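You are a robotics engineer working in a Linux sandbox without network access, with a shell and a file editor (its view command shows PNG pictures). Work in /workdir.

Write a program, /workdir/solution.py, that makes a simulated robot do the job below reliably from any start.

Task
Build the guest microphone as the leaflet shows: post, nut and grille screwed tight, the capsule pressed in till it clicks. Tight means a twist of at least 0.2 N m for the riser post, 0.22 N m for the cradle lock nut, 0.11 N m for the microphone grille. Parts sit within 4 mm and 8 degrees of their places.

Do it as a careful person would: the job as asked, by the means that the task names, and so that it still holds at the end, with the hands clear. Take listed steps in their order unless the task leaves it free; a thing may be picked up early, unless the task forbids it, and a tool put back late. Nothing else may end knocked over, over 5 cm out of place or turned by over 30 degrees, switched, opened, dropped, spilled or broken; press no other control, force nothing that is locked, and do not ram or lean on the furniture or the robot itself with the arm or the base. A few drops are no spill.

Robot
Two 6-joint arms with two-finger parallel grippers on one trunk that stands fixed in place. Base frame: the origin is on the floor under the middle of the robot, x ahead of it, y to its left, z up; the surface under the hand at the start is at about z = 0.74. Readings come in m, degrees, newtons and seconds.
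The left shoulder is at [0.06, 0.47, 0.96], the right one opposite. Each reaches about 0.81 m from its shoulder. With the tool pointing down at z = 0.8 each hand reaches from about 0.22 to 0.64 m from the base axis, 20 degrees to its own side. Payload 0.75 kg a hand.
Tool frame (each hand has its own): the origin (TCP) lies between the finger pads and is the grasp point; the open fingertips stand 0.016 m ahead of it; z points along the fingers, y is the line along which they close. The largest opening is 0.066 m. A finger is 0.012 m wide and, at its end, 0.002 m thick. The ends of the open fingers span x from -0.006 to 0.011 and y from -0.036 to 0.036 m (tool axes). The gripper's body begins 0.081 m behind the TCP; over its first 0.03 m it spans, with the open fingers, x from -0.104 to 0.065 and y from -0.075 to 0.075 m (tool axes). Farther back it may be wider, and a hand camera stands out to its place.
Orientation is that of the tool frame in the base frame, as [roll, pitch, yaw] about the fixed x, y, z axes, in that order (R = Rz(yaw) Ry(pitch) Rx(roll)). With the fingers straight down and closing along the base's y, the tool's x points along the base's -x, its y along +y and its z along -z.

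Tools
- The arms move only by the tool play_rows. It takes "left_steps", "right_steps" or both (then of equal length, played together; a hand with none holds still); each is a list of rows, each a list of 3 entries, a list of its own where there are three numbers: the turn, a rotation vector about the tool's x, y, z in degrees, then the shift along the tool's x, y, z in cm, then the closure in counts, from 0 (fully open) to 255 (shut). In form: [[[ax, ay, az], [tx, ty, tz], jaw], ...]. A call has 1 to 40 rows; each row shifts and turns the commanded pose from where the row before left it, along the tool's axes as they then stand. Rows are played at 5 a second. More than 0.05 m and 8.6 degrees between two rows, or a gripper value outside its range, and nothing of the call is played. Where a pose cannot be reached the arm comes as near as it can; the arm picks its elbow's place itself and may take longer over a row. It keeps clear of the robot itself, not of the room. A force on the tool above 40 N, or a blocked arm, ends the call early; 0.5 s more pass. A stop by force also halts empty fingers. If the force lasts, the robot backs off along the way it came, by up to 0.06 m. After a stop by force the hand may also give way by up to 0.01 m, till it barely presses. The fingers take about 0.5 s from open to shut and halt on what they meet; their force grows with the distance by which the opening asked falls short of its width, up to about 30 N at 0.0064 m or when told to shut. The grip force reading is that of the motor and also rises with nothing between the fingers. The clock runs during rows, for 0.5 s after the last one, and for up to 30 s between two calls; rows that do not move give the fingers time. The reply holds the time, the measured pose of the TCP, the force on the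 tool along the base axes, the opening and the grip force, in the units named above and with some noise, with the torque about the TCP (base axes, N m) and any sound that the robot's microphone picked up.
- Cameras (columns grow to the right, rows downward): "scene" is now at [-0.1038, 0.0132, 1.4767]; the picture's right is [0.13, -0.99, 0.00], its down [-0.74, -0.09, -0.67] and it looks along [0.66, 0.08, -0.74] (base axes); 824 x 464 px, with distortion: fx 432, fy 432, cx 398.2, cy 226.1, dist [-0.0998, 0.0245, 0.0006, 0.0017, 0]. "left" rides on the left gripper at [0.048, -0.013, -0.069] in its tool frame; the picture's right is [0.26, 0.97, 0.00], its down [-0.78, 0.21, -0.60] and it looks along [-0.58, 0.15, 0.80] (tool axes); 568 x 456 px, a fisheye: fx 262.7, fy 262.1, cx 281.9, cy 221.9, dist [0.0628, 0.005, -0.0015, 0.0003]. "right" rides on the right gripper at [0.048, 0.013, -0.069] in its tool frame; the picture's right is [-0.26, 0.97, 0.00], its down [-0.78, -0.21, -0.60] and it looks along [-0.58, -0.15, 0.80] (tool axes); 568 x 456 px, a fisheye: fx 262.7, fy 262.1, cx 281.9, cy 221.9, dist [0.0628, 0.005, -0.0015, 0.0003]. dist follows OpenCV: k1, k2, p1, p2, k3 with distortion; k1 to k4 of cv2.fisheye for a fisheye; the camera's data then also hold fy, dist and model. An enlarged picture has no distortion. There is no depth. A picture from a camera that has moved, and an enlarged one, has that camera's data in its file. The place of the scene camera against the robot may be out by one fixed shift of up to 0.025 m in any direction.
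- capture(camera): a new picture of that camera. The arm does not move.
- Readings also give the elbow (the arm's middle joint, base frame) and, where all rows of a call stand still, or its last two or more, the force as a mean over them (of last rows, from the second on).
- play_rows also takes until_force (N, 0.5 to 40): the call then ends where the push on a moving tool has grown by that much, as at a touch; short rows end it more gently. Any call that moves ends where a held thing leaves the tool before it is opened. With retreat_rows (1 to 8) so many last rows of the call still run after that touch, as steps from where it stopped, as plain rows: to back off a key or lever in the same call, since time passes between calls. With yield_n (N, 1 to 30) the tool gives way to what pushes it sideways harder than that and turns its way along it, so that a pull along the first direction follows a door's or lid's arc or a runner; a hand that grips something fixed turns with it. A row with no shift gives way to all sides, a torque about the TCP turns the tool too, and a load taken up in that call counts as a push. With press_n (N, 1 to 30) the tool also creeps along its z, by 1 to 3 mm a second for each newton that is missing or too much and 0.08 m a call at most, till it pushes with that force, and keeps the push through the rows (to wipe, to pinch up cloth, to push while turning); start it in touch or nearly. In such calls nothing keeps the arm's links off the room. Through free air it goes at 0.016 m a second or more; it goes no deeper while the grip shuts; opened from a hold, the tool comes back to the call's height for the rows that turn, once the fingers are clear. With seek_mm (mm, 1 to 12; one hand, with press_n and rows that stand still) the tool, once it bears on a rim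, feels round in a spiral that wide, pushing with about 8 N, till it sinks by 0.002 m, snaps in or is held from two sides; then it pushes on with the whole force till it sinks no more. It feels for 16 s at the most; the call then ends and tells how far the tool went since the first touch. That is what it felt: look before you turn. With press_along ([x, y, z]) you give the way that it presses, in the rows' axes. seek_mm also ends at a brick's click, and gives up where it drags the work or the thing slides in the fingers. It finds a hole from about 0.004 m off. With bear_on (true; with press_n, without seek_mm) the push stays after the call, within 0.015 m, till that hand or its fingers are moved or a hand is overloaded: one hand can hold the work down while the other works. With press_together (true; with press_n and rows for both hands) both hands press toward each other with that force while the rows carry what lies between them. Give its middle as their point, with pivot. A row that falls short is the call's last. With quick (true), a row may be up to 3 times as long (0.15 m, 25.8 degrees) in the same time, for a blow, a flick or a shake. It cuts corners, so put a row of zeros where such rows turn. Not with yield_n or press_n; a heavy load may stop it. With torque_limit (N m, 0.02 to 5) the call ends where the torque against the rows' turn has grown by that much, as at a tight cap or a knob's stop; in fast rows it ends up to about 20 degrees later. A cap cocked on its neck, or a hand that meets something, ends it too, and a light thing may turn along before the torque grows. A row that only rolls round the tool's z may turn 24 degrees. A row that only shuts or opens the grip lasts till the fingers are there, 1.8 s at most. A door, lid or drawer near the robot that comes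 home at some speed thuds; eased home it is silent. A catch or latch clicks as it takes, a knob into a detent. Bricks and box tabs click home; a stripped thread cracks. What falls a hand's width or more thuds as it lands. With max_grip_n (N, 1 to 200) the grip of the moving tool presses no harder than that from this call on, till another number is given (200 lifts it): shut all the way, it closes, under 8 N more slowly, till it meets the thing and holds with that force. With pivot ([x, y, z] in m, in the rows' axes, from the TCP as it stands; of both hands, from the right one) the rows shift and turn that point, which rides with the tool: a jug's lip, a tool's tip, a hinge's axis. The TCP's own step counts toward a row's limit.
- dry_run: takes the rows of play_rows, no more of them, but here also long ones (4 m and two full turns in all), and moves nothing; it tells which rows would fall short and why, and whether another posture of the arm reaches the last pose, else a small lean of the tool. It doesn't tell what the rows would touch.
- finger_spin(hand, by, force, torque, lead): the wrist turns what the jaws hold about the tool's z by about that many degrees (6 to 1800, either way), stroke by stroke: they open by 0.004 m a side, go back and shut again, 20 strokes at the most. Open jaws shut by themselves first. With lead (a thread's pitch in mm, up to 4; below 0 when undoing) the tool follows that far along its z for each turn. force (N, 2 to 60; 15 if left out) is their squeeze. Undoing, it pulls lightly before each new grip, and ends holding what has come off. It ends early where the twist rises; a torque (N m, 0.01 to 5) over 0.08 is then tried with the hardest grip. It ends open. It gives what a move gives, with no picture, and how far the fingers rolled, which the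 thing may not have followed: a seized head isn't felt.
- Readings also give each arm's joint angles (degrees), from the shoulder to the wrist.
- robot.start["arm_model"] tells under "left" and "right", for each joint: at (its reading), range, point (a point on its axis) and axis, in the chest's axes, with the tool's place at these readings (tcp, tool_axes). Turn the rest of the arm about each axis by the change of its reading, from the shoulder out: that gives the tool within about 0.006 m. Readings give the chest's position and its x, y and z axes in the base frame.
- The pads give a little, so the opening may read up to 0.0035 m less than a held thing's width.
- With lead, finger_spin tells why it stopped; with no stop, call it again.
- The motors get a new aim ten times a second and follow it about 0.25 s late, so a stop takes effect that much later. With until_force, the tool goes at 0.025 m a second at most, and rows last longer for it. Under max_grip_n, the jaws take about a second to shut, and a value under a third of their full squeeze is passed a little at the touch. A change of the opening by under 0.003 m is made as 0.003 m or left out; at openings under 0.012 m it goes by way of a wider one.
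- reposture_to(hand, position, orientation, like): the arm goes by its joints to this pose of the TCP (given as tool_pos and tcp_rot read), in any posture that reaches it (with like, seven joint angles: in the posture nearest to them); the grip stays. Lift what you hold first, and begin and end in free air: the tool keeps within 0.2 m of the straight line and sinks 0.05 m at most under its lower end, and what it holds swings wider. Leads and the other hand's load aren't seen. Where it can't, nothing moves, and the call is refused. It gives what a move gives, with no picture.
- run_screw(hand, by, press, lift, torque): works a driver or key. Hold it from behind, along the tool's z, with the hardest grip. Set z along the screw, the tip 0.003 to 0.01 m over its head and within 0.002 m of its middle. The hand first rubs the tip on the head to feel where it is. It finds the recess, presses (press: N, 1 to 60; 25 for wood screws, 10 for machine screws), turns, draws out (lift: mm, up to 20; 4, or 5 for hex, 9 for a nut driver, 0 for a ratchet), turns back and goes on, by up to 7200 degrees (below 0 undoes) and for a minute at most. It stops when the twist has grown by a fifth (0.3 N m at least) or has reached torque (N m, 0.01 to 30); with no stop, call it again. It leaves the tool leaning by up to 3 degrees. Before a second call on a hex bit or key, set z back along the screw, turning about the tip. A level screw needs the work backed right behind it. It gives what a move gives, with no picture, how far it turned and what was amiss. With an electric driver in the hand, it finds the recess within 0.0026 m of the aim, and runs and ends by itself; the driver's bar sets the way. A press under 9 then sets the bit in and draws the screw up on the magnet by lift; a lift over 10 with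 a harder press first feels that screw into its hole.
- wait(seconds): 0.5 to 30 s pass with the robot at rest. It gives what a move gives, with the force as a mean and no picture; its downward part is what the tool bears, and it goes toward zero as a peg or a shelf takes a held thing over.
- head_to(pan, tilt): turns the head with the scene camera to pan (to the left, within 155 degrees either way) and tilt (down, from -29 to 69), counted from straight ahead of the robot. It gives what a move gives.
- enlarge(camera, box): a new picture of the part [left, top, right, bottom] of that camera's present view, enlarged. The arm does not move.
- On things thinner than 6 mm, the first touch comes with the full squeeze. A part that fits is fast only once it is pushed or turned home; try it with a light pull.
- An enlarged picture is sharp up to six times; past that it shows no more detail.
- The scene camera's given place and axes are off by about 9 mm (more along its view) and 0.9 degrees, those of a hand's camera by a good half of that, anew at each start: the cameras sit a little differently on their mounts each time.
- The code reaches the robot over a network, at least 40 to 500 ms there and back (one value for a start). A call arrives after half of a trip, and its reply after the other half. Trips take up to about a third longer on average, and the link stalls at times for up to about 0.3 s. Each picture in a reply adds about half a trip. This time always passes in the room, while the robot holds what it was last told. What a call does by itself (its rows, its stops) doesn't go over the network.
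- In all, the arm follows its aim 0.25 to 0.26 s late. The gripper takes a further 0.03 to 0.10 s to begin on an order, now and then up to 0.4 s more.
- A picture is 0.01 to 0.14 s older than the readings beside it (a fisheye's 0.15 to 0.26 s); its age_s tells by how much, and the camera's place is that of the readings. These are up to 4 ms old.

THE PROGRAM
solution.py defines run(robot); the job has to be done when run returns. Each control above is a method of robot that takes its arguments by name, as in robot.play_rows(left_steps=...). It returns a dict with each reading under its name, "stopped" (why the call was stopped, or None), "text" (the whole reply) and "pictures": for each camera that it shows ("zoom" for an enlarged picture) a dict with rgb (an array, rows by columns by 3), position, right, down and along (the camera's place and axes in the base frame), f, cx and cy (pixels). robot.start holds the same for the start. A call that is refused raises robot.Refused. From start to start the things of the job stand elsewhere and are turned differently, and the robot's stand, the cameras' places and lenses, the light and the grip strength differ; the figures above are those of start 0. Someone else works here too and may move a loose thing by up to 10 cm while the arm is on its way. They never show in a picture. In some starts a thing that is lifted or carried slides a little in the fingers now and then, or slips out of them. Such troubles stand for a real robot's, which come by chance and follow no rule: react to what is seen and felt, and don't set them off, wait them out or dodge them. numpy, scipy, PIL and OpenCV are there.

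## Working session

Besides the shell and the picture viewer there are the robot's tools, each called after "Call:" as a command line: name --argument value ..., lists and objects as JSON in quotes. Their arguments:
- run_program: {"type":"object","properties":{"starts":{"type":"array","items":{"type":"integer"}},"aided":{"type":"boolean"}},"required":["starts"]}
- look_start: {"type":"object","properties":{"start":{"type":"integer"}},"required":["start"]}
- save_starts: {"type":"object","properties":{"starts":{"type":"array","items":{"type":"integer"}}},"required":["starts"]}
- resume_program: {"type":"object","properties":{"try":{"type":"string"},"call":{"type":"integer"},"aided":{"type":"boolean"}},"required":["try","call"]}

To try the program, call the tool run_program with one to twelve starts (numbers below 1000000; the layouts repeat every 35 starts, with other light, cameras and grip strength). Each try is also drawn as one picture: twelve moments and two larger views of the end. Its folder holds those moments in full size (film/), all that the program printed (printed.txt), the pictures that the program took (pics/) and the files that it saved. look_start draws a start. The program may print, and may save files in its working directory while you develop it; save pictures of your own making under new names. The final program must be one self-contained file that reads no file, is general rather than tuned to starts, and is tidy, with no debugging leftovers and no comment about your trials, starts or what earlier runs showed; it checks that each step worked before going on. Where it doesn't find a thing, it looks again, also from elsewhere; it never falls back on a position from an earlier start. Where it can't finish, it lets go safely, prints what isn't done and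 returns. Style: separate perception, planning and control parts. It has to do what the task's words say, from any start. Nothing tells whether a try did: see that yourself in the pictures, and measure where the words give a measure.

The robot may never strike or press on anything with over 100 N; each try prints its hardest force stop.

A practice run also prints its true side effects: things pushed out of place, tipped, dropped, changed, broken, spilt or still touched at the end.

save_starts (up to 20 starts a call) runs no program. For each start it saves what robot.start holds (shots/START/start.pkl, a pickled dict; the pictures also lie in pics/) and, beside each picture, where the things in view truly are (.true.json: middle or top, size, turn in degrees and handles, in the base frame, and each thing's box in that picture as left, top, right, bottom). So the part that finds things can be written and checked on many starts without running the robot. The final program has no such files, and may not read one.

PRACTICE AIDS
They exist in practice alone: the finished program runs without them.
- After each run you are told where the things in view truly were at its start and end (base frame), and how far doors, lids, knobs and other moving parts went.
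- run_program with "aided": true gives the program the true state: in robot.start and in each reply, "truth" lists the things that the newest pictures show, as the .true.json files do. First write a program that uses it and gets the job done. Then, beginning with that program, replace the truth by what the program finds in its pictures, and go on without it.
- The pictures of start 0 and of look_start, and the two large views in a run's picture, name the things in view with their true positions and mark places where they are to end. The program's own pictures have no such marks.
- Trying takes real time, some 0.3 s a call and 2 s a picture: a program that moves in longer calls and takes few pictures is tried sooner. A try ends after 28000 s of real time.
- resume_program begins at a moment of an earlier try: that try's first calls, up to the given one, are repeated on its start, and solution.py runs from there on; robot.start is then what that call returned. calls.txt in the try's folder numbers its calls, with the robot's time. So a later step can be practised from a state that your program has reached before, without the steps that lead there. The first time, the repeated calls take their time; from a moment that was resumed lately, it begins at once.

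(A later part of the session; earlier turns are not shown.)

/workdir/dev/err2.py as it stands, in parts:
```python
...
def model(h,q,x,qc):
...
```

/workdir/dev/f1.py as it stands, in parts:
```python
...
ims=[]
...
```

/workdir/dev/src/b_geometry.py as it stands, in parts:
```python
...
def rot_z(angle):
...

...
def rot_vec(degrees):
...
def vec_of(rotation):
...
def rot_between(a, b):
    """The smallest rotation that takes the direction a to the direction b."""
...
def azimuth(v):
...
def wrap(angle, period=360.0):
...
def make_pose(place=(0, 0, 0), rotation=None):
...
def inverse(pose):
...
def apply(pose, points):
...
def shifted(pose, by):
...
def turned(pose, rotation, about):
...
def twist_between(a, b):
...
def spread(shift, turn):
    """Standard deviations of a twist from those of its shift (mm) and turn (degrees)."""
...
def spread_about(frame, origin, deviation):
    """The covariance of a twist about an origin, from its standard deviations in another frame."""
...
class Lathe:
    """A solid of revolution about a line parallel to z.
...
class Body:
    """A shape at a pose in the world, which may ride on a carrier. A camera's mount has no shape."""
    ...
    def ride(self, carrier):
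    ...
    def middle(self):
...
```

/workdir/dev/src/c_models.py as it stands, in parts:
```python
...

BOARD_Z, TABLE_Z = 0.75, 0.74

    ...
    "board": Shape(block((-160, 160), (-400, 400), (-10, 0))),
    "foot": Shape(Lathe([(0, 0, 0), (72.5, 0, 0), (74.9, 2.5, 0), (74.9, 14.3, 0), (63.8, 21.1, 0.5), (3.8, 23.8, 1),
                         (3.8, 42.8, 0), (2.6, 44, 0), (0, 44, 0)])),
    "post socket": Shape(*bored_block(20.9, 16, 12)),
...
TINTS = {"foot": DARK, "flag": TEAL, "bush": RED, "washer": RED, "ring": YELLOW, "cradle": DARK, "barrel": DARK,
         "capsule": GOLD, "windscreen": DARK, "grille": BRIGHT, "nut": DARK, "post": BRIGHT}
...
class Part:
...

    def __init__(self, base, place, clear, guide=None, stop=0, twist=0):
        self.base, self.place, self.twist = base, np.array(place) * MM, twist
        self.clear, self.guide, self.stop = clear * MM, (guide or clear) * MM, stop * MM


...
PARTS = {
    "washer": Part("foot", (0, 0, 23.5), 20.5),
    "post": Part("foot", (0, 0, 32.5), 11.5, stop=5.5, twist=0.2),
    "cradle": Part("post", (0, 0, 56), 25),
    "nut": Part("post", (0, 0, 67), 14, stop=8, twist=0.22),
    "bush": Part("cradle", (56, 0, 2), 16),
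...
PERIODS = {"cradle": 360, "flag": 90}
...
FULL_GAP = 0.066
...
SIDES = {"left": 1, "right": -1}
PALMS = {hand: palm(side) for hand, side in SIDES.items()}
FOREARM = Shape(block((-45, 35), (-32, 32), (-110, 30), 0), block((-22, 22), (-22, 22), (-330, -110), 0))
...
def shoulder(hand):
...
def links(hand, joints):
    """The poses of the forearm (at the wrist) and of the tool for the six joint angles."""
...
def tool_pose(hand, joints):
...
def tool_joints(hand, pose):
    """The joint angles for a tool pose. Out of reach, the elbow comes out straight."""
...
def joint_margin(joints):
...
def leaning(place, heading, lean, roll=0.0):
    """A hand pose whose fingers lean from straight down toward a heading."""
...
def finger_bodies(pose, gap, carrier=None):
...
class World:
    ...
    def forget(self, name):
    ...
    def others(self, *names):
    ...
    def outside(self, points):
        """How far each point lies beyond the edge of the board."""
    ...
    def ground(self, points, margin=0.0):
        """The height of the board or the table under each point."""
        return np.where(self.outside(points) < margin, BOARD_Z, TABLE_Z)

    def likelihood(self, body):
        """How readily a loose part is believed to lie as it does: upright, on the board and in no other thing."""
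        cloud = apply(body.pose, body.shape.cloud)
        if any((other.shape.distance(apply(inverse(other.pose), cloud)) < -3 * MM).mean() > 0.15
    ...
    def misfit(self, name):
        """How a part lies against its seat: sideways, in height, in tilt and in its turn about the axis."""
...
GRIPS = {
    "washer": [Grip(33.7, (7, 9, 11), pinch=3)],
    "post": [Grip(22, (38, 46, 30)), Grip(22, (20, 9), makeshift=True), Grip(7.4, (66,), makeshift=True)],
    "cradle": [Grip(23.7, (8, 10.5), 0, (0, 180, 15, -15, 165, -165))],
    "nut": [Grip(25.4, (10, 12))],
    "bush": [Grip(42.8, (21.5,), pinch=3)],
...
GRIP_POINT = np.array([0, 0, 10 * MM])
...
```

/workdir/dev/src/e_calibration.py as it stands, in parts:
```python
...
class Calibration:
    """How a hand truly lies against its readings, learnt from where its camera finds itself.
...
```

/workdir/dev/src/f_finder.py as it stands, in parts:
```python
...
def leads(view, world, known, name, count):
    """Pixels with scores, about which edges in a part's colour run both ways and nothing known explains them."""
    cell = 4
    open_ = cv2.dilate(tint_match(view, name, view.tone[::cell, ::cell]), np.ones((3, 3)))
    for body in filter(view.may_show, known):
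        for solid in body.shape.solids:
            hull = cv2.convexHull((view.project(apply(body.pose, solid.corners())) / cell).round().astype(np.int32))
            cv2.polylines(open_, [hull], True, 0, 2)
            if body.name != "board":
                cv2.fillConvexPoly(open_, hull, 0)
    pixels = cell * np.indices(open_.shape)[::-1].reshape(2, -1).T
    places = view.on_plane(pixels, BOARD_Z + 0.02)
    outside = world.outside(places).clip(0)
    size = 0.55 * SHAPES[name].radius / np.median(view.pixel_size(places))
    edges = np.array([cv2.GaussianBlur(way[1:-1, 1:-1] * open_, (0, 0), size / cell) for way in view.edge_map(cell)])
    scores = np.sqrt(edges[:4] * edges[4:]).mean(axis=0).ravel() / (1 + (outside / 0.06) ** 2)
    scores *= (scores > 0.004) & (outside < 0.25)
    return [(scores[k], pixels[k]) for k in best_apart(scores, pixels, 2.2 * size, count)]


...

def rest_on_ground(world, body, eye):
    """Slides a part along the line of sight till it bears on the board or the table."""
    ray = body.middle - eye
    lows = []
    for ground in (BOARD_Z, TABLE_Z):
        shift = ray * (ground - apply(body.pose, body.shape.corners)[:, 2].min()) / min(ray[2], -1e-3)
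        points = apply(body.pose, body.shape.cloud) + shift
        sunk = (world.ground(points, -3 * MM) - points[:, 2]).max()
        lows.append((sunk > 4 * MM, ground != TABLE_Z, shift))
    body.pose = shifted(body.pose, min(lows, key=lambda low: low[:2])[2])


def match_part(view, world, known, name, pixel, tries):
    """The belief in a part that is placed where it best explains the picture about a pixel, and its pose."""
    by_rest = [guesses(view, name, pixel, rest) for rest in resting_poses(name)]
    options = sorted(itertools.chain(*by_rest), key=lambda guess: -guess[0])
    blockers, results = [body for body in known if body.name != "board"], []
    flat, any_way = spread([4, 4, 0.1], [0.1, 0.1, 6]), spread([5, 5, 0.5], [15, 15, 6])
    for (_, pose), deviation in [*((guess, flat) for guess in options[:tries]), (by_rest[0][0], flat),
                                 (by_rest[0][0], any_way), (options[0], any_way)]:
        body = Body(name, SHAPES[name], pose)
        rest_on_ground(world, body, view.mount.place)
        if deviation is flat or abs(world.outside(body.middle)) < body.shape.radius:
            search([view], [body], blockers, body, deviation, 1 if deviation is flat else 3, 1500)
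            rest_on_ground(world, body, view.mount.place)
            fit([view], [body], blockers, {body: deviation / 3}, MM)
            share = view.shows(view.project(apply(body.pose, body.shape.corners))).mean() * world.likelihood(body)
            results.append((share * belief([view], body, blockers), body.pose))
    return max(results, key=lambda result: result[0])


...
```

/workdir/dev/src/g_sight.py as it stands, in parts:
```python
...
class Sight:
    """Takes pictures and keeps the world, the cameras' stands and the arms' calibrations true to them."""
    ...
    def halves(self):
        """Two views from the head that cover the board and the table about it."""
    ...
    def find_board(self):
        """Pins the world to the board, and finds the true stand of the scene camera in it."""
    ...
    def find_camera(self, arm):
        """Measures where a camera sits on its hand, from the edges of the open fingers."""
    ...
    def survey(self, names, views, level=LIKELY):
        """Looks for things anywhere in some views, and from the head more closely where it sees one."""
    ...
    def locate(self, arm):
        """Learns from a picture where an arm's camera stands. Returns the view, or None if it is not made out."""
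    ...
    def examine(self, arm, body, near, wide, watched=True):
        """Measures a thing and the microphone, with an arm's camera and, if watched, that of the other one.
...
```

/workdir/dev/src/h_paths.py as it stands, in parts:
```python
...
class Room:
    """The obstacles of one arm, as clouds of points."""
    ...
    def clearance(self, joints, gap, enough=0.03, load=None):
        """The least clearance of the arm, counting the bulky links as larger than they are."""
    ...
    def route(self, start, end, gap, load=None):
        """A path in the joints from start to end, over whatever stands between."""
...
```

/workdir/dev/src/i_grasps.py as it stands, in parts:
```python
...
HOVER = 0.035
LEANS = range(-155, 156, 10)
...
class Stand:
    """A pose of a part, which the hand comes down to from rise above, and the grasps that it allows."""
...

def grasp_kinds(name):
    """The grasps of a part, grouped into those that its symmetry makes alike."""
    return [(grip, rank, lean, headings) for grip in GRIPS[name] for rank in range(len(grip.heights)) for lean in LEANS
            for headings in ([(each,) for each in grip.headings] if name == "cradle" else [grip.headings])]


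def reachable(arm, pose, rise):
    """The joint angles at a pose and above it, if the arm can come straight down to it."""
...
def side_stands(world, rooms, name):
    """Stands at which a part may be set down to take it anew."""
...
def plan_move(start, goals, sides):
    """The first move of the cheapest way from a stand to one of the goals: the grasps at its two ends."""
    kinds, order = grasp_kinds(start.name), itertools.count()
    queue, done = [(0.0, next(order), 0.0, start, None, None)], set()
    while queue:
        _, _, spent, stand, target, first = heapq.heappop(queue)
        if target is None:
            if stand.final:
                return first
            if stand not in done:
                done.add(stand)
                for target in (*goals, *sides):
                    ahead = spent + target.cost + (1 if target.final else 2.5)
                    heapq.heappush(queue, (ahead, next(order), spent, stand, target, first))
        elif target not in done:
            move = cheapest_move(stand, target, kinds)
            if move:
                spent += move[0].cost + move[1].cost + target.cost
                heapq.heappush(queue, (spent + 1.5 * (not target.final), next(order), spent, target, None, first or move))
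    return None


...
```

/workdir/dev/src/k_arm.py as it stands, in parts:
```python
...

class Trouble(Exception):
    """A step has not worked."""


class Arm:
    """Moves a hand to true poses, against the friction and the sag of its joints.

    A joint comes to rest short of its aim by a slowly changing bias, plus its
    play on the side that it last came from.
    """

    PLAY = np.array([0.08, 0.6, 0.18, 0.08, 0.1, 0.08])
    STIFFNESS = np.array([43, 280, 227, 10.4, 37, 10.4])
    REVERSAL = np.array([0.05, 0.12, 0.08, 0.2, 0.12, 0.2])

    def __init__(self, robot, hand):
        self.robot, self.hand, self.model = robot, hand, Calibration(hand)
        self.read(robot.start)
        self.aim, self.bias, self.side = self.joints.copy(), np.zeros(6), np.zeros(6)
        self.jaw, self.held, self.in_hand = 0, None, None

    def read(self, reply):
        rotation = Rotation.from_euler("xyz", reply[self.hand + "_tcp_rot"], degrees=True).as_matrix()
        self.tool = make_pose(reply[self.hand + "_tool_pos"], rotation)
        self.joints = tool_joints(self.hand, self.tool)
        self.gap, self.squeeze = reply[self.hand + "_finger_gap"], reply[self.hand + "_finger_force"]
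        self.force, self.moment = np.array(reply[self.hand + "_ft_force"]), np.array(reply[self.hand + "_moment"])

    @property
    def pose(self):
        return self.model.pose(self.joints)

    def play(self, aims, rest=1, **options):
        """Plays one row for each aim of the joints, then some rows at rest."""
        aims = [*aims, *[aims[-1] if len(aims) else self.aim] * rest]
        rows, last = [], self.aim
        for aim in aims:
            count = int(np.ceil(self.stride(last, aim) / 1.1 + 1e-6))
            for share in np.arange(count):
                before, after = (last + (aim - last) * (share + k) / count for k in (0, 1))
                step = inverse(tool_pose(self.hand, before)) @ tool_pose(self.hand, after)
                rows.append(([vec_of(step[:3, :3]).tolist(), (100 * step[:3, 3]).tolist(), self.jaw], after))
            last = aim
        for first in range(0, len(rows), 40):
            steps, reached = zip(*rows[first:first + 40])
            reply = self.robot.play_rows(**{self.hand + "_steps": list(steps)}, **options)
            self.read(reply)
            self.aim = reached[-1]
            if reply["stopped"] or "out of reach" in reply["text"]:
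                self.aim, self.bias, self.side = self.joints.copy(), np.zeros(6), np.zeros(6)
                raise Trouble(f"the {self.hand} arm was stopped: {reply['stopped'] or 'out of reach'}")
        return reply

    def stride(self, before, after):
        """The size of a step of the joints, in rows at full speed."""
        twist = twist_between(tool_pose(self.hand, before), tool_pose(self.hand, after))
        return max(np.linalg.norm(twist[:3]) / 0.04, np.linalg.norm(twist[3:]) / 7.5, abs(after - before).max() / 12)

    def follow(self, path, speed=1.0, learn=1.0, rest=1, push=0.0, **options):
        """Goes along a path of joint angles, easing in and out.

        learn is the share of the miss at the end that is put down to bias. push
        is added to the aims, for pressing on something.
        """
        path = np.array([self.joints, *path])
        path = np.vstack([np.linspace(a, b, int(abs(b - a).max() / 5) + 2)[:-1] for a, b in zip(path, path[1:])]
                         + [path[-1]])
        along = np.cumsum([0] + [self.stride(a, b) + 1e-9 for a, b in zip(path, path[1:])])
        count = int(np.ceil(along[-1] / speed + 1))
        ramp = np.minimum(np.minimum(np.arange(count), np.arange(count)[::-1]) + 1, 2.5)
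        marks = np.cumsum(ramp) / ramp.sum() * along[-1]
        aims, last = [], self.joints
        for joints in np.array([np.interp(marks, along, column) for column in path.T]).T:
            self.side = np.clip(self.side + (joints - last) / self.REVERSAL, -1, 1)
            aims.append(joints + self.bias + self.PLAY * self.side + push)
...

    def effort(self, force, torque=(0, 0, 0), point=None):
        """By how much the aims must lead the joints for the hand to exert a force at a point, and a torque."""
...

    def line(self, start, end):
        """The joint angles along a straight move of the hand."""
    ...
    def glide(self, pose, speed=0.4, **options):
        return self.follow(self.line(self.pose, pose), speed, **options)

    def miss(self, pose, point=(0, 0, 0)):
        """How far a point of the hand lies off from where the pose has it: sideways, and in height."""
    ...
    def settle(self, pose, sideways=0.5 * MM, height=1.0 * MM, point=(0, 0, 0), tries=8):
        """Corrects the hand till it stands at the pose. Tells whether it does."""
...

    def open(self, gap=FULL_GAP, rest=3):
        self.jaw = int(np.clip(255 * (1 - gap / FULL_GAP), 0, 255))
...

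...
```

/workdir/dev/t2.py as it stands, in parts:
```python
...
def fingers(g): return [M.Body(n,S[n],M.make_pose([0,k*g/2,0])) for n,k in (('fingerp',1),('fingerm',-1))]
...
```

```bash
cd /workdir/dev; export OPENBLAS_NUM_THREADS=1
python3 - <<'E'
def sub(f,a,b):
    s=open(f).read(); assert s.count(a)==1,(f,a,s.count(a)); open(f,'w').write(s.replace(a,b))
f='src/c_models.py'
sub(f,'''(63.8, 21.1, 0.5), (3.8, 23.8, 1),
                         (3.8, 42.8, 0), (2.6, 44, 0), (0, 44, 0)])),''','''(63.8, 21.1, 0.5), (0, 24, 0)]),
                  Lathe([(3.8, 23.8, 0), (3.8, 42.8, 0), (2.6, 44, 0), (0, 44, 0)])),''')
sub(f,"BOARD_Z, TABLE_Z = 0.75, 0.74","TABLE_Z, BOARD_Z, FOOT_Z = 0.74, 0.75, 0.772")
sub(f,'''        """The height of the board or the table under each point."""
        return np.where(self.outside(points) < margin, BOARD_Z, TABLE_Z)
''','''        """The height of the board or the table under each point."""
        return np.where(self.outside(points) < margin, BOARD_Z, TABLE_Z)

    def over_foot(self, points):
        return np.linalg.norm((points - self["foot"].place)[..., :2], axis=-1) < 0.066 if "foot" in self else False
''')
f='src/f_finder.py'
sub(f,'''            if body.name != "board":
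                cv2.fill''','''            if body.name not in ("board", "foot"):
                cv2.fill''')
s=open(f).read(); a=s.index('def rest_on_ground'); b=s.index('def match_part')
s=s[:a]+'''def rest_on_ground(world, body, eye):
    """Slides a part along the line of sight till it bears on the table, the board or the foot."""
    ray, cloud = body.middle - eye, apply(body.pose, body.shape.cloud)
    for level in (TABLE_Z, BOARD_Z, FOOT_Z):
        shift = ray * (level - apply(body.pose, body.shape.corners)[:, 2].min()) / min(ray[2], -1e-3)
        ground = np.where(world.over_foot(cloud + shift), FOOT_Z, world.ground(cloud + shift, -3 * MM))
        if (ground - (cloud + shift)[:, 2]).max() < 4 * MM:
            break
    body.pose = shifted(body.pose, shift)


'''+s[b:]
open(f,'w').write(s)
f='src/i_grasps.py'
sub(f,'''def grasp_kinds(name):
    """The grasps of a part, grouped into those that its symmetry makes alike."""
    return [(grip, rank, lean, headings) for grip in GRIPS[name] for rank in range(len(grip.heights)) for lean in LEANS
            for headings in ([(each,) for each in grip.headings] if name == "cradle" else [grip.headings])]
''','''def grasp_kinds(grips, symmetric):
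    """The grasps of a part, grouped into those that its symmetry makes alike."""
    return [(grip, rank, lean, headings) for grip in grips for rank in range(len(grip.heights)) for lean in LEANS
            for headings in ([grip.headings] if symmetric else [(each,) for each in grip.headings])]
''')
sub(f,"kinds, order = grasp_kinds(start.name), itertools.count()",'kinds, order = grasp_kinds(GRIPS[start.name], start.name != "cradle"), itertools.count()')
s=open(f).read()+'''

def aligned(arm, hand, goal):
    """The hand pose near a planned one that brings what the arm holds to a goal."""
    part, name = hand @ arm.in_hand, arm.held.name
    rotation = rot_between(part[:3, 2], goal[:3, 2])
    if name in PERIODS:
        turn = wrap(azimuth(goal[:3, :3].T @ rotation @ part[:3, 0]), PERIODS[name])
        rotation = rot_vec(-turn * goal[:3, 2]) @ rotation
    return shifted(turned(hand, rotation, part[:3, 3]), goal[:3, 3] - part[:3, 3])
'''
open(f,'w').write(s)
f='src/k_arm.py'
s=open(f).read()
s=s.replace('''class Arm:''','''class Slip(Trouble):
    """What a hand held has left it."""


class Arm:''')
a=s.index('    def __init__'); b=s.index('    def stride')
s=s[:a]+'''    def __init__(self, robot, hand):
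        self.robot, self.hand, self.model = robot, hand, Calibration(hand)
        self.eye = Body(hand + " camera", None, np.eye(4))
        self.jaw, self.held, self.sounds = 0, None, []
        self.read(robot.start)
        self.aim, self.bias, self.side = self.joints.copy(), np.zeros(6), np.zeros(6)

    def read(self, reply):
        rotation = Rotation.from_euler("xyz", reply[self.hand + "_tcp_rot"], degrees=True).as_matrix()
        self.tool = make_pose(reply[self.hand + "_tool_pos"], rotation)
        self.joints = tool_joints(self.hand, self.tool)
        self.gap, self.squeeze = reply[self.hand + "_finger_gap"], reply[self.hand + "_finger_force"]
        self.force, self.moment = np.array(reply[self.hand + "_ft_force"]), np.array(reply[self.hand + "_moment"])
        self.sounds += [line for line in reply["text"].splitlines() if line.startswith("heard")]
        self.update()

    def update(self, keep_load=False):
        """Puts the camera where the calibration has it. The load goes along, or stays where it was seen."""
        load = self.held.pose if self.held and keep_load else None
        self.pose = self.model.pose(self.joints)
        self.eye.pose = self.pose @ self.model.camera
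        if load is not None:
            self.held.pose = load

    @property
    def in_hand(self):
        return self.model.camera @ self.held.offset

    def heard(self, sound):
        return any(sound in line for line in self.sounds)

    def play(self, aims, rest=1, **options):
        """Plays one row for each aim of the joints, then some rows at rest."""
        aims = [*aims, *[aims[-1] if len(aims) else self.aim] * rest]
        rows, last = [], self.aim
        for aim in aims:
            count = int(np.ceil(self.stride(last, aim) / 1.1 + 1e-6))
            for share in np.arange(count):
                before, after = (last + (aim - last) * (share + k) / count for k in (0, 1))
                step = inverse(tool_pose(self.hand, before)) @ tool_pose(self.hand, after)
                rows.append(([vec_of(step[:3, :3]).tolist(), (100 * step[:3, 3]).tolist(), self.jaw], after))
            last = aim
        for first in range(0, len(rows), 40):
            steps, reached = zip(*rows[first:first + 40])
            reply = self.robot.play_rows(**{self.hand + "_steps": list(steps)}, **options)
            self.read(reply)
            self.aim = reached[-1]
            if reply["stopped"] or "out of reach" in reply["text"]:
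                self.aim = self.joints.copy()
                if "left the tool" not in reply["text"]:
                    raise Trouble(f"the {self.hand} arm was stopped: {reply['stopped'] or 'out of reach'}")
                if self.held:
                    raise Slip(f"the {self.held.name} left the {self.hand} hand")
                nearest = np.argmin([abs(aim - self.joints).sum() for aim in aims])
                return self.play(aims[nearest + 1:] or aims[-1:], 0, **options)

'''+s[b:]
a=s.index('    def follow'); b=s.index('    def effort')
s=s[:a]+'''    def follow(self, path, speed=1.0, learn=1.0, pause=0, rest=1, push=0.0, **options):
        """Goes along a path of joint angles, easing in and out, after a pause of some rows.

        learn is the share of the miss at the end that is put down to bias. push
        is added to the aims, for pressing on something.
        """
        path = np.array([self.joints, *path])
        path = np.vstack([np.linspace(a, b, int(abs(b - a).max() / 5) + 2)[:-1] for a, b in zip(path, path[1:])]
                         + [path[-1]])
        along = np.cumsum([0] + [self.stride(a, b) + 1e-9 for a, b in zip(path, path[1:])])
        count = int(np.ceil(along[-1] / speed + 1))
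        ramp = np.minimum(np.minimum(np.arange(count), np.arange(count)[::-1]) + 1, 2.5)
        marks = np.cumsum(ramp) / ramp.sum() * along[-1]
        aims, last = [self.aim] * pause, self.joints
        for joints in np.array([np.interp(marks, along, column) for column in path.T]).T:
            self.side = np.clip(self.side + (joints - last) / self.REVERSAL, -1, 1)
            aims.append(joints + self.bias + self.PLAY * self.side + push)
            last = joints
        self.play(aims, rest, **options)
        self.bias = np.clip(self.bias + learn * (path[-1] - self.joints), -self.MOST_BIAS, self.MOST_BIAS)

    def relax(self):
        """Takes any push off what the hand touches."""
        self.follow([self.joints], learn=0)

'''+s[b:]
s=s.replace('''    REVERSAL = ''','''    MOST_BIAS = np.array([2, 2, 2, 8, 4, 8.0])
    REVERSAL = ''')
s=s.replace("        return self.follow(self.line(self.pose, pose), speed, **options)","        self.follow(self.line(self.pose, pose), speed, **options)")
a=s.index('    def open')
s=s[:a]+'''    def lower(self, pose, heights, point):
        """Goes down through some heights above a pose till it is held up. Returns the height reached."""
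        reached = self.miss(pose, point)[1]
        for height in heights:
            self.glide(shifted(pose, height * UP), 0.3, learn=0)
            before, reached = reached, self.miss(pose, point)[1]
            if reached - height > 3 * MM and before - reached < 0.7 * MM or reached - height > 7 * MM:
                break
        return reached

    def open(self, gap=FULL_GAP, rest=3):
        """Asks for an opening, and gives the fingers some rows of time."""
        self.jaw = int(np.clip(255 * (1 - gap / FULL_GAP), 0, 255))
        if rest:
            self.play([], rest, max_grip_n=200)

    def shut(self, force=FIRM):
        self.jaw = 255
        self.play([], 5, max_grip_n=force)

    @property
    def opening(self):
        """The widest that the fingers are or will be."""
        return max(self.gap, FULL_GAP * (1 - self.jaw / 255))

    def take(self, body):
        """Notes that a part is now between the fingers."""
        self.held = body
        body.ride(self.eye)

    def drop(self):
        body, self.held = self.held, None
        if body:
            body.ride(None)

    def bodies(self, joints=None):
        """The hand and the forearm, as they stand or at other joint angles."""
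        forearm, pose = self.model.links(self.joints if joints is None else joints)
        carrier = self.eye if joints is None else None
        pose = pose if carrier is None else self.eye.pose @ inverse(self.model.camera)
        return [*finger_bodies(pose, self.gap, carrier), Body("palm", PALMS[self.hand], pose, carrier),
                Body("forearm", FOREARM, forearm)]
'''
s=s.replace('''class Trouble(Exception):''','''FIRM, LIGHT = 34, 8


class Trouble(Exception):''')
open(f,'w').write(s)
E
cat > src/j_postures.py <<'E'


# =============================================================================
# Planning: postures for watching, turning, holding and pressing
# =============================================================================

FINGERTIP = np.array([4 * MM, 0, 15.5 * MM])


def park_joints(arm):
    """Where an arm hides nothing from the head."""
    return arm.model.joints(leaning([0.30, 0.42 * SIDES[arm.hand], 1.07], 0, 0))


def watch_joints(arm, world):
    """Where an idle arm waits: off to its side, with its camera on the microphone."""
    heading = -50 * SIDES[arm.hand]
    return arm.model.joints(leaning(world["foot"].place + rot_z(heading) @ [-0.30, 0, 0.23], heading, 40))


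def vantages(arm):
    """Joint angles at which a hand's camera sees its side of the board in various ways."""
    side = SIDES[arm.hand]
    for x, y, turn, lean, roll in ((0.40, 0.20, 0, 0, 0), (0.47, 0.10, 0, 30, 0), (0.38, 0.26, 0, 0, 70),
                                   (0.45, 0.08, -30, 40, 0), (0.50, 0.18, 30, 35, 0), (0.42, 0.16, 0, 10, -60),
                                   (0.50, 0.40, 0, 15, 0)):
        place = np.array([x, side * y, 0.95])
        yield arm.model.joints(leaning(place, azimuth(place - shoulder(arm.hand)) + side * turn, lean, roll))


def way_out(room, pose, gap):
    """The pose to which an open hand best backs off from a grasp."""
    options = []
    for back, rise in ((45, 15), (45, 0), (25, 35), (0, 50), (30, 0)):
        shift = (rise * UP - back * pose[:3, 2]) * MM
        path = [room.arm.model.joints(shifted(pose, share * shift)) for share in (0.15, 0.35, 0.65, 1)]
        least = min(room.clearance(joints, gap, 2 * MM) for joints in path)
        feasible = min(map(joint_margin, path)) > 0 and abs(path[-1] - path[0]).max() < 50
        options.append((least - (not feasible), -len(options), shifted(pose, shift)))
    return max(options, key=lambda option: option[:2])[2]


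class Orbit:
    """The headings, from first to last clockwise, over which a leaning hand can turn an upright part."""

    def __init__(self, arm, lean, first, last):
        self.arm, self.lean, self.first, self.last = arm, lean, first, last

    @property
    def span(self):
        return self.first - self.last

    def pose(self, point, heading):
        return leaning(point, heading, self.lean) @ make_pose(-GRIP_POINT)

    def arc(self, point, start, end):
        headings = np.linspace(start, end, int(abs(end - start) / 5) + 2)[1:]
        return [self.arm.model.joints(self.pose(point, heading)) for heading in headings]


def plan_orbit(rooms, points, opening, leans, span, least=2.5 * MM):
    """The orbit about some points of an axis at the first lean that allows the span, else the widest one."""
    best = None
    for lean, room in itertools.product(leans, rooms):
        arm, run, last = room.arm, [], None
        for heading in azimuth(points[0] - shoulder(arm.hand)) + np.arange(100, -101, -5):
            stops = [arm.model.joints(Orbit(arm, lean, 0, 0).pose(point, heading)) for point in points]
            free = all(joint_margin(joints) > 3 and room.clearance(joints, opening, 2 * least) > least for joints in stops)
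            run = [] if not free else run + [heading] if run and abs(stops[0] - last).max() < 18 else [heading]
            last = stops[0]
            if run and (best is None or run[0] - run[-1] > best.span):
                best = Orbit(arm, lean, run[0], run[-1])
        if best and best.span >= span:
            spare = (best.span - span) / 2
            return Orbit(arm, lean, best.first - spare, best.last + spare)
    if best is None or best.span < 20:
        raise Trouble("no hand has room to turn the part")
    return best


def plan_press(rooms, point):
    """The arm and the hand pose with which shut fingertips best press down on a point."""
    options = []
    for room, lean, turn in itertools.product(rooms, range(10, 71, 5), (0, 15, -15, 30, -30)):
        pose = leaning(point, azimuth(point - shoulder(room.arm.hand)) + turn, lean) @ make_pose(-FINGERTIP)
        stops = reachable(room.arm, pose, HOVER)
        if stops and room.clearance(stops[0], 0.0, 4 * MM) > 3 * MM:
            options.append((lean / 30 + abs(turn) / 20 + 6 / (min(map(joint_margin, stops)) + 2), room.arm, pose))
    if not options:
        raise Trouble("no hand has room to press on the part")
    return min(options, key=lambda option: option[0])[1:]
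E
cat > src/l_skills.py <<'E'


# =============================================================================
# Control: looking about, and moving parts
# =============================================================================

class Mover:
    """Finds parts and moves them with either arm, while the other one watches."""

    def __init__(self, robot):
        self.robot = robot
        self.arms = {hand: Arm(robot, hand) for hand in SIDES}
        self.sight = Sight(robot, self.arms)

    @property
    def world(self):
        return self.sight.world

    def other(self, arm):
        return next(each for each in self.arms.values() if each is not arm)

    def room(self, arm, *left_out, watched=False):
        """An arm's obstacles, with the other arm as it stands or as it will stand when it watches."""
        other = self.other(arm)
        things = [body for body in self.world.others(*left_out) if body is not arm.held]
        return Room(self.world, arm, things + other.bodies(watch_joints(other, self.world) if watched else None))

    def rooms(self, *left_out):
        return {hand: self.room(arm, *left_out, watched=True) for hand, arm in self.arms.items()}

    def travel(self, arm, joints):
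        if abs(arm.joints - joints).max() > 3:
            load = Body("load", arm.held.shape, arm.in_hand) if arm.held else None
            arm.follow(self.room(arm).route(arm.joints, joints, arm.opening, load), rest=2)
        else:
            arm.follow([joints], learn=0.7, rest=2)

    def stand_by(self, arm):
        joints = watch_joints(arm, self.world)
        if abs(arm.joints - joints).max() > 4:
            arm.open(rest=0)
            self.travel(arm, joints)
            self.sight.locate(arm)

    def approach(self, arm, pose, opening, *left_out):
        """Brings the open hand to the pose from which it slides straight in to a grasp."""
        arm.open(opening, rest=0)
        self.travel(arm, arm.model.joints(way_out(self.room(arm, *left_out), pose, opening)))

    def let_go(self, arm, opening):
        arm.relax()
        arm.open(opening)
        arm.drop()
        arm.glide(way_out(self.room(arm), arm.pose, opening), rest=2, learn=0.5)

    def prepare(self):
        """Finds the board and what lies on it, and how the hands and their cameras truly stand."""
        for arm in self.arms.values():
            arm.follow([park_joints(arm)])
        self.robot.head_to(pan=0, tilt=50)
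        self.robot.wait(seconds=0.5)
        self.sight.survey(TINTS, self.sight.find_board())
        views = []
        for arm in self.arms.values():
            for index, joints in enumerate(vantages(arm)):
                self.travel(arm, joints)
                if index == 0 and self.sight.find_camera(arm) < LIKELY:
                    raise Trouble(f"the {arm.hand} camera does not make out the fingers")
                views.append(self.sight.locate(arm))
            if len(arm.model.sightings) < 4:
                raise Trouble(f"the {arm.hand} camera does not make out the board")
            self.travel(arm, park_joints(arm))
        self.sight.survey([name for name in TINTS if name not in self.world], list(filter(None, views)), SURE)

    def find(self, name):
        """Looks for a thing from where the hands are, then from the head, then from all over the board."""
        self.world.forget(name)
        for views in self.lookouts():
            self.sight.survey([name], views, LIKELY if views[0].mount is self.sight.overview.mount else 0.56)
            if name in self.world:
                return
        raise Trouble(f"the {name} is not found")

    def lookouts(self):
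        views = list(filter(None, map(self.sight.locate, self.arms.values())))
        if views:
            yield views
        for arm in self.arms.values():
            self.travel(arm, park_joints(arm))
        yield self.sight.halves()
        for arm in self.arms.values():
            arm.open(rest=0)
            for joints in vantages(arm):
                if self.room(arm).clearance(joints, FULL_GAP) > 0.02:
                    self.travel(arm, joints)
                    yield from ([view] for view in [self.sight.locate(arm)] if view)
            self.travel(arm, park_joints(arm))

    def lift_for(self, name):
        """How far a part has to be lifted to be clear of all else."""
        if PARTS[name].base in self.world and self.world.misfit(name)[0] < 0.02:
            return max(PARTS[name].clear - self.world.misfit(name)[1] + 0.012, 0.02)
        return HOVER

    def move(self, name, goal):
        """Takes a part to its seat, or, if no one grasp serves for that, a step nearer to it."""
        rooms = self.rooms(name)
        start = Stand(self.rooms(), name, self.world[name].pose, self.lift_for(name))
        seat = Stand(rooms, name, goal(), PARTS[name].clear + 0.012, final=True)
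        grasps = plan_move(start, [seat], side_stands(self.world, rooms, name))
        if grasps is None:
            raise Trouble(f"no grasp of the {name} is free")
        taken, placed = grasps
        arm = taken.arm
        if self.grasp(taken):
            arm.glide(shifted(arm.pose, start.rise * UP), learn=0.5)
            try:
                self.insert(placed, goal) if placed.stand.final else self.set_down(placed)
            except Slip:
                raise
            except Trouble:
                self.set_down(taken, exactly=False)
                self.let_go(arm, taken.opening)
                raise
            self.let_go(arm, placed.opening)
            self.check(arm, name)

    def check(self, arm, name):
        """Measures a part anew. It counts as lost if it is not seen about where it should be."""
        body = self.world[name]
        flat = body.middle[2] < FOOT_Z + 0.04 and not self.world.over_foot(body.middle) and \
            abs(self.world.outside(body.middle)) > body.shape.radius
        if flat and apply(body.pose, body.shape.corners)[:, 2].min() < BOARD_Z + 4 * MM:
            rest_on_ground(self.world, body, body.middle + UP)
            best = self.sight.examine(arm, body, spread([3, 3, 0.3], [2, 2, 4]), spread([9, 9, 0.3], [2, 2, 8]), False)
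        else:
            best = self.sight.examine(arm, body, spread(2, 3), spread([4, 4, 6], 9))
        if best < 0.42:
            self.world.forget(name)
            raise Trouble(f"the {name} is not where it was thought to be")

    def grasp(self, grasp):
        """Closes a hand on a part. Tells whether it has, or has found the part too far off for this grasp."""
        arm, grip, body = grasp.arm, grasp.grip, self.world[grasp.stand.name]
        self.stand_by(self.other(arm))
        arm.open(grasp.opening, rest=0)
        planned = grasp.stand.pose @ grasp.pose
        self.travel(arm, arm.model.joints(shifted(planned, grasp.stand.rise * UP)))
        self.check(arm, body.name)
        pose = body.pose @ grasp.pose
        off = twist_between(planned, pose)
        if np.linalg.norm(off[:3]) > 0.015 or np.linalg.norm(off[3:]) > 12 or not reachable(arm, pose, 0.012) or \
                self.room(arm).clearance(arm.model.joints(pose), grasp.opening, MM) < 0:
            return False
        arm.glide(shifted(pose, max(grasp.stand.rise - 0.01, 0.015) * UP), learn=0.8)
        arm.glide(shifted(pose, 6 * MM * UP), learn=0.6)
        arm.glide(shifted(pose, 1.5 * MM * UP), learn=0.4)
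        if not arm.settle(shifted(pose, 0.4 * MM * UP), 1.2 * MM, 1.2 * MM, GRIP_POINT, 4) and \
                max(np.abs(arm.miss(pose, GRIP_POINT))) > 3 * MM:
            raise Trouble(f"the fingers do not get round the {body.name}")
        if grip.pinch:
            arm.open(grip.width - grip.pinch, 4)
        else:
            arm.shut()
            if not -4.5 * MM < arm.gap - grip.width < 2.5 * MM:
                raise Trouble(f"the fingers have not closed on the {body.name}")
        across = (apply(body.pose, apply(grasp.pose, GRIP_POINT)) - apply(arm.pose, GRIP_POINT)) @ arm.pose[:3, 1]
        body.pose = shifted(body.pose, -across * arm.pose[:3, 1])
        arm.take(body)
        return True

    def check_load(self, arm):
        """Measures how a part lies in the hand."""
        body, frame = arm.held, arm.pose @ make_pose(GRIP_POINT)
        near, wide = (spread_about(frame, body.place, deviation)
                      for deviation in (spread([2, 0.7, 2], [1.5, 3, 1.5]), spread([4, 0.7, 4], [2, 9, 2])))
        if self.sight.examine(arm, body, near, wide) < 0.33:
            raise Trouble(f"the {body.name} is not seen in the hand")

    def reach_over(self, placed, goal, height):
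        """Brings the load to a height over a goal, and returns the hand pose that sets it on the goal."""
        arm = placed.arm
        for _ in range(2):
            before = aligned(arm, goal() @ placed.pose, goal())
            self.travel(arm, arm.model.joints(shifted(before, (height + 0.012) * UP)))
            arm.glide(shifted(before, (height + 6 * MM) * UP), learn=0.7, rest=2)
            self.check_load(arm)
            pose = aligned(arm, goal() @ placed.pose, goal())
            joints = arm.model.joints(pose)
            if joint_margin(joints) < -2 or self.room(arm).clearance(joints, arm.gap, MM) < -2 * MM:
                raise Trouble(f"the {arm.held.name} has shifted too far in the hand")
            if np.linalg.norm(twist_between(before, pose)[:3]) < 6 * MM:
                break
        return pose

    def set_down(self, placed, exactly=True):
        """Sets the load down at a stand: as the stand has it, or else as it lies in the hand."""
        arm = placed.arm
        if exactly:
            pose = self.reach_over(placed, lambda: placed.stand.pose, 0.01)
        else:
            pose = placed.stand.pose @ placed.pose
            lows = [apply(part, arm.held.shape.corners)[:, 2].min() for part in (placed.stand.pose, pose @ arm.in_hand)]
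            pose = shifted(pose, max(lows[0] - lows[1], 0) * UP)
            self.travel(arm, arm.model.joints(shifted(pose, placed.stand.rise * UP)))
        arm.settle(shifted(pose, 7 * MM * UP), 1.5 * MM, 2 * MM, GRIP_POINT, 3)
        arm.lower(pose, np.array([3, 0.5, -1.5]) * MM, GRIP_POINT)

    def insert(self, placed, goal):
        """Lowers the load to its seat, or to the thread or the catch that holds it up."""
        arm, name = placed.arm, placed.stand.name
        part = PARTS[name]
        for _ in range(4):
            pose = self.reach_over(placed, goal, part.clear)
            point = arm.in_hand[:3, 3]
            if part.guide < part.clear:
                arm.settle(shifted(pose, (part.clear + 3 * MM) * UP), MM, 1.5 * MM, point, 4)
            top = part.guide + 2.5 * MM
            arm.settle(shifted(pose, top * UP), 0.45 * MM, 1.2 * MM, point)
            heights = [top - 2.5 * MM * k for k in (1, 2, 3, 4)]
            while heights[-1] > part.stop - 2.5 * MM:
                heights.append(heights[-1] - np.clip(heights[-1] - part.stop - 2 * MM, 2.5 * MM, 10 * MM))
            reached = arm.lower(pose, heights, point)
            if reached < part.guide - 3 * MM:
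                return
            arm.glide(shifted(pose, (part.clear + 8 * MM) * UP), learn=0)
        raise Trouble(f"the {name} does not go in")
E
python3 f1.py 4 7 14 16 2>&1 | tail -5
```

```text
                        ~~~~~^^^
  File "/workdir/dev/f0.py", line 8, in setup
    q=search([ov],W.firm(),[],head,spread([45,45,12],.7),8)
                  ^^^^^^
AttributeError: 'World' object has no attribute 'firm'
```

```bash
cd /workdir; ls; ls dev dev/src; wc -l dev/src/*.py
```

```text
dev
pics
runs
shots
solution.py
start0
dev:
P.json
__pycache__
ba0.py
ba1.py
ba_005_start1.pkl
ba_005_start19.pkl
ba_005_start4.pkl
ba_006_start1.pkl
ba_006_start18.pkl
ba_006_start2.pkl
dv.py
err.pkl
err.py
err2.py
ex.py
f0.pkl
f0.py
f1.py
f2.py
hx.py
o1
o2
shapes0.py
show1.py
src
src_old
t1.py
t2.py
t3.py
t4.py
t5.py
t6.py
t7.py
v
xl.py

dev/src:
a_head.py
b_geometry.py
c_models.py
d_vision.py
e_calibration.py
f_finder.py
g_sight.py
h_paths.py
i_grasps.py
j_postures.py
k_arm.py
l_skills.py
   20 dev/src/a_head.py
  293 dev/src/b_geometry.py
  298 dev/src/c_models.py
  238 dev/src/d_vision.py
   96 dev/src/e_calibration.py
  102 dev/src/f_finder.py
  144 dev/src/g_sight.py
   71 dev/src/h_paths.py
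  151 dev/src/i_grasps.py
   91 dev/src/j_postures.py
  189 dev/src/k_arm.py
  227 dev/src/l_skills.py
 1920 total
```

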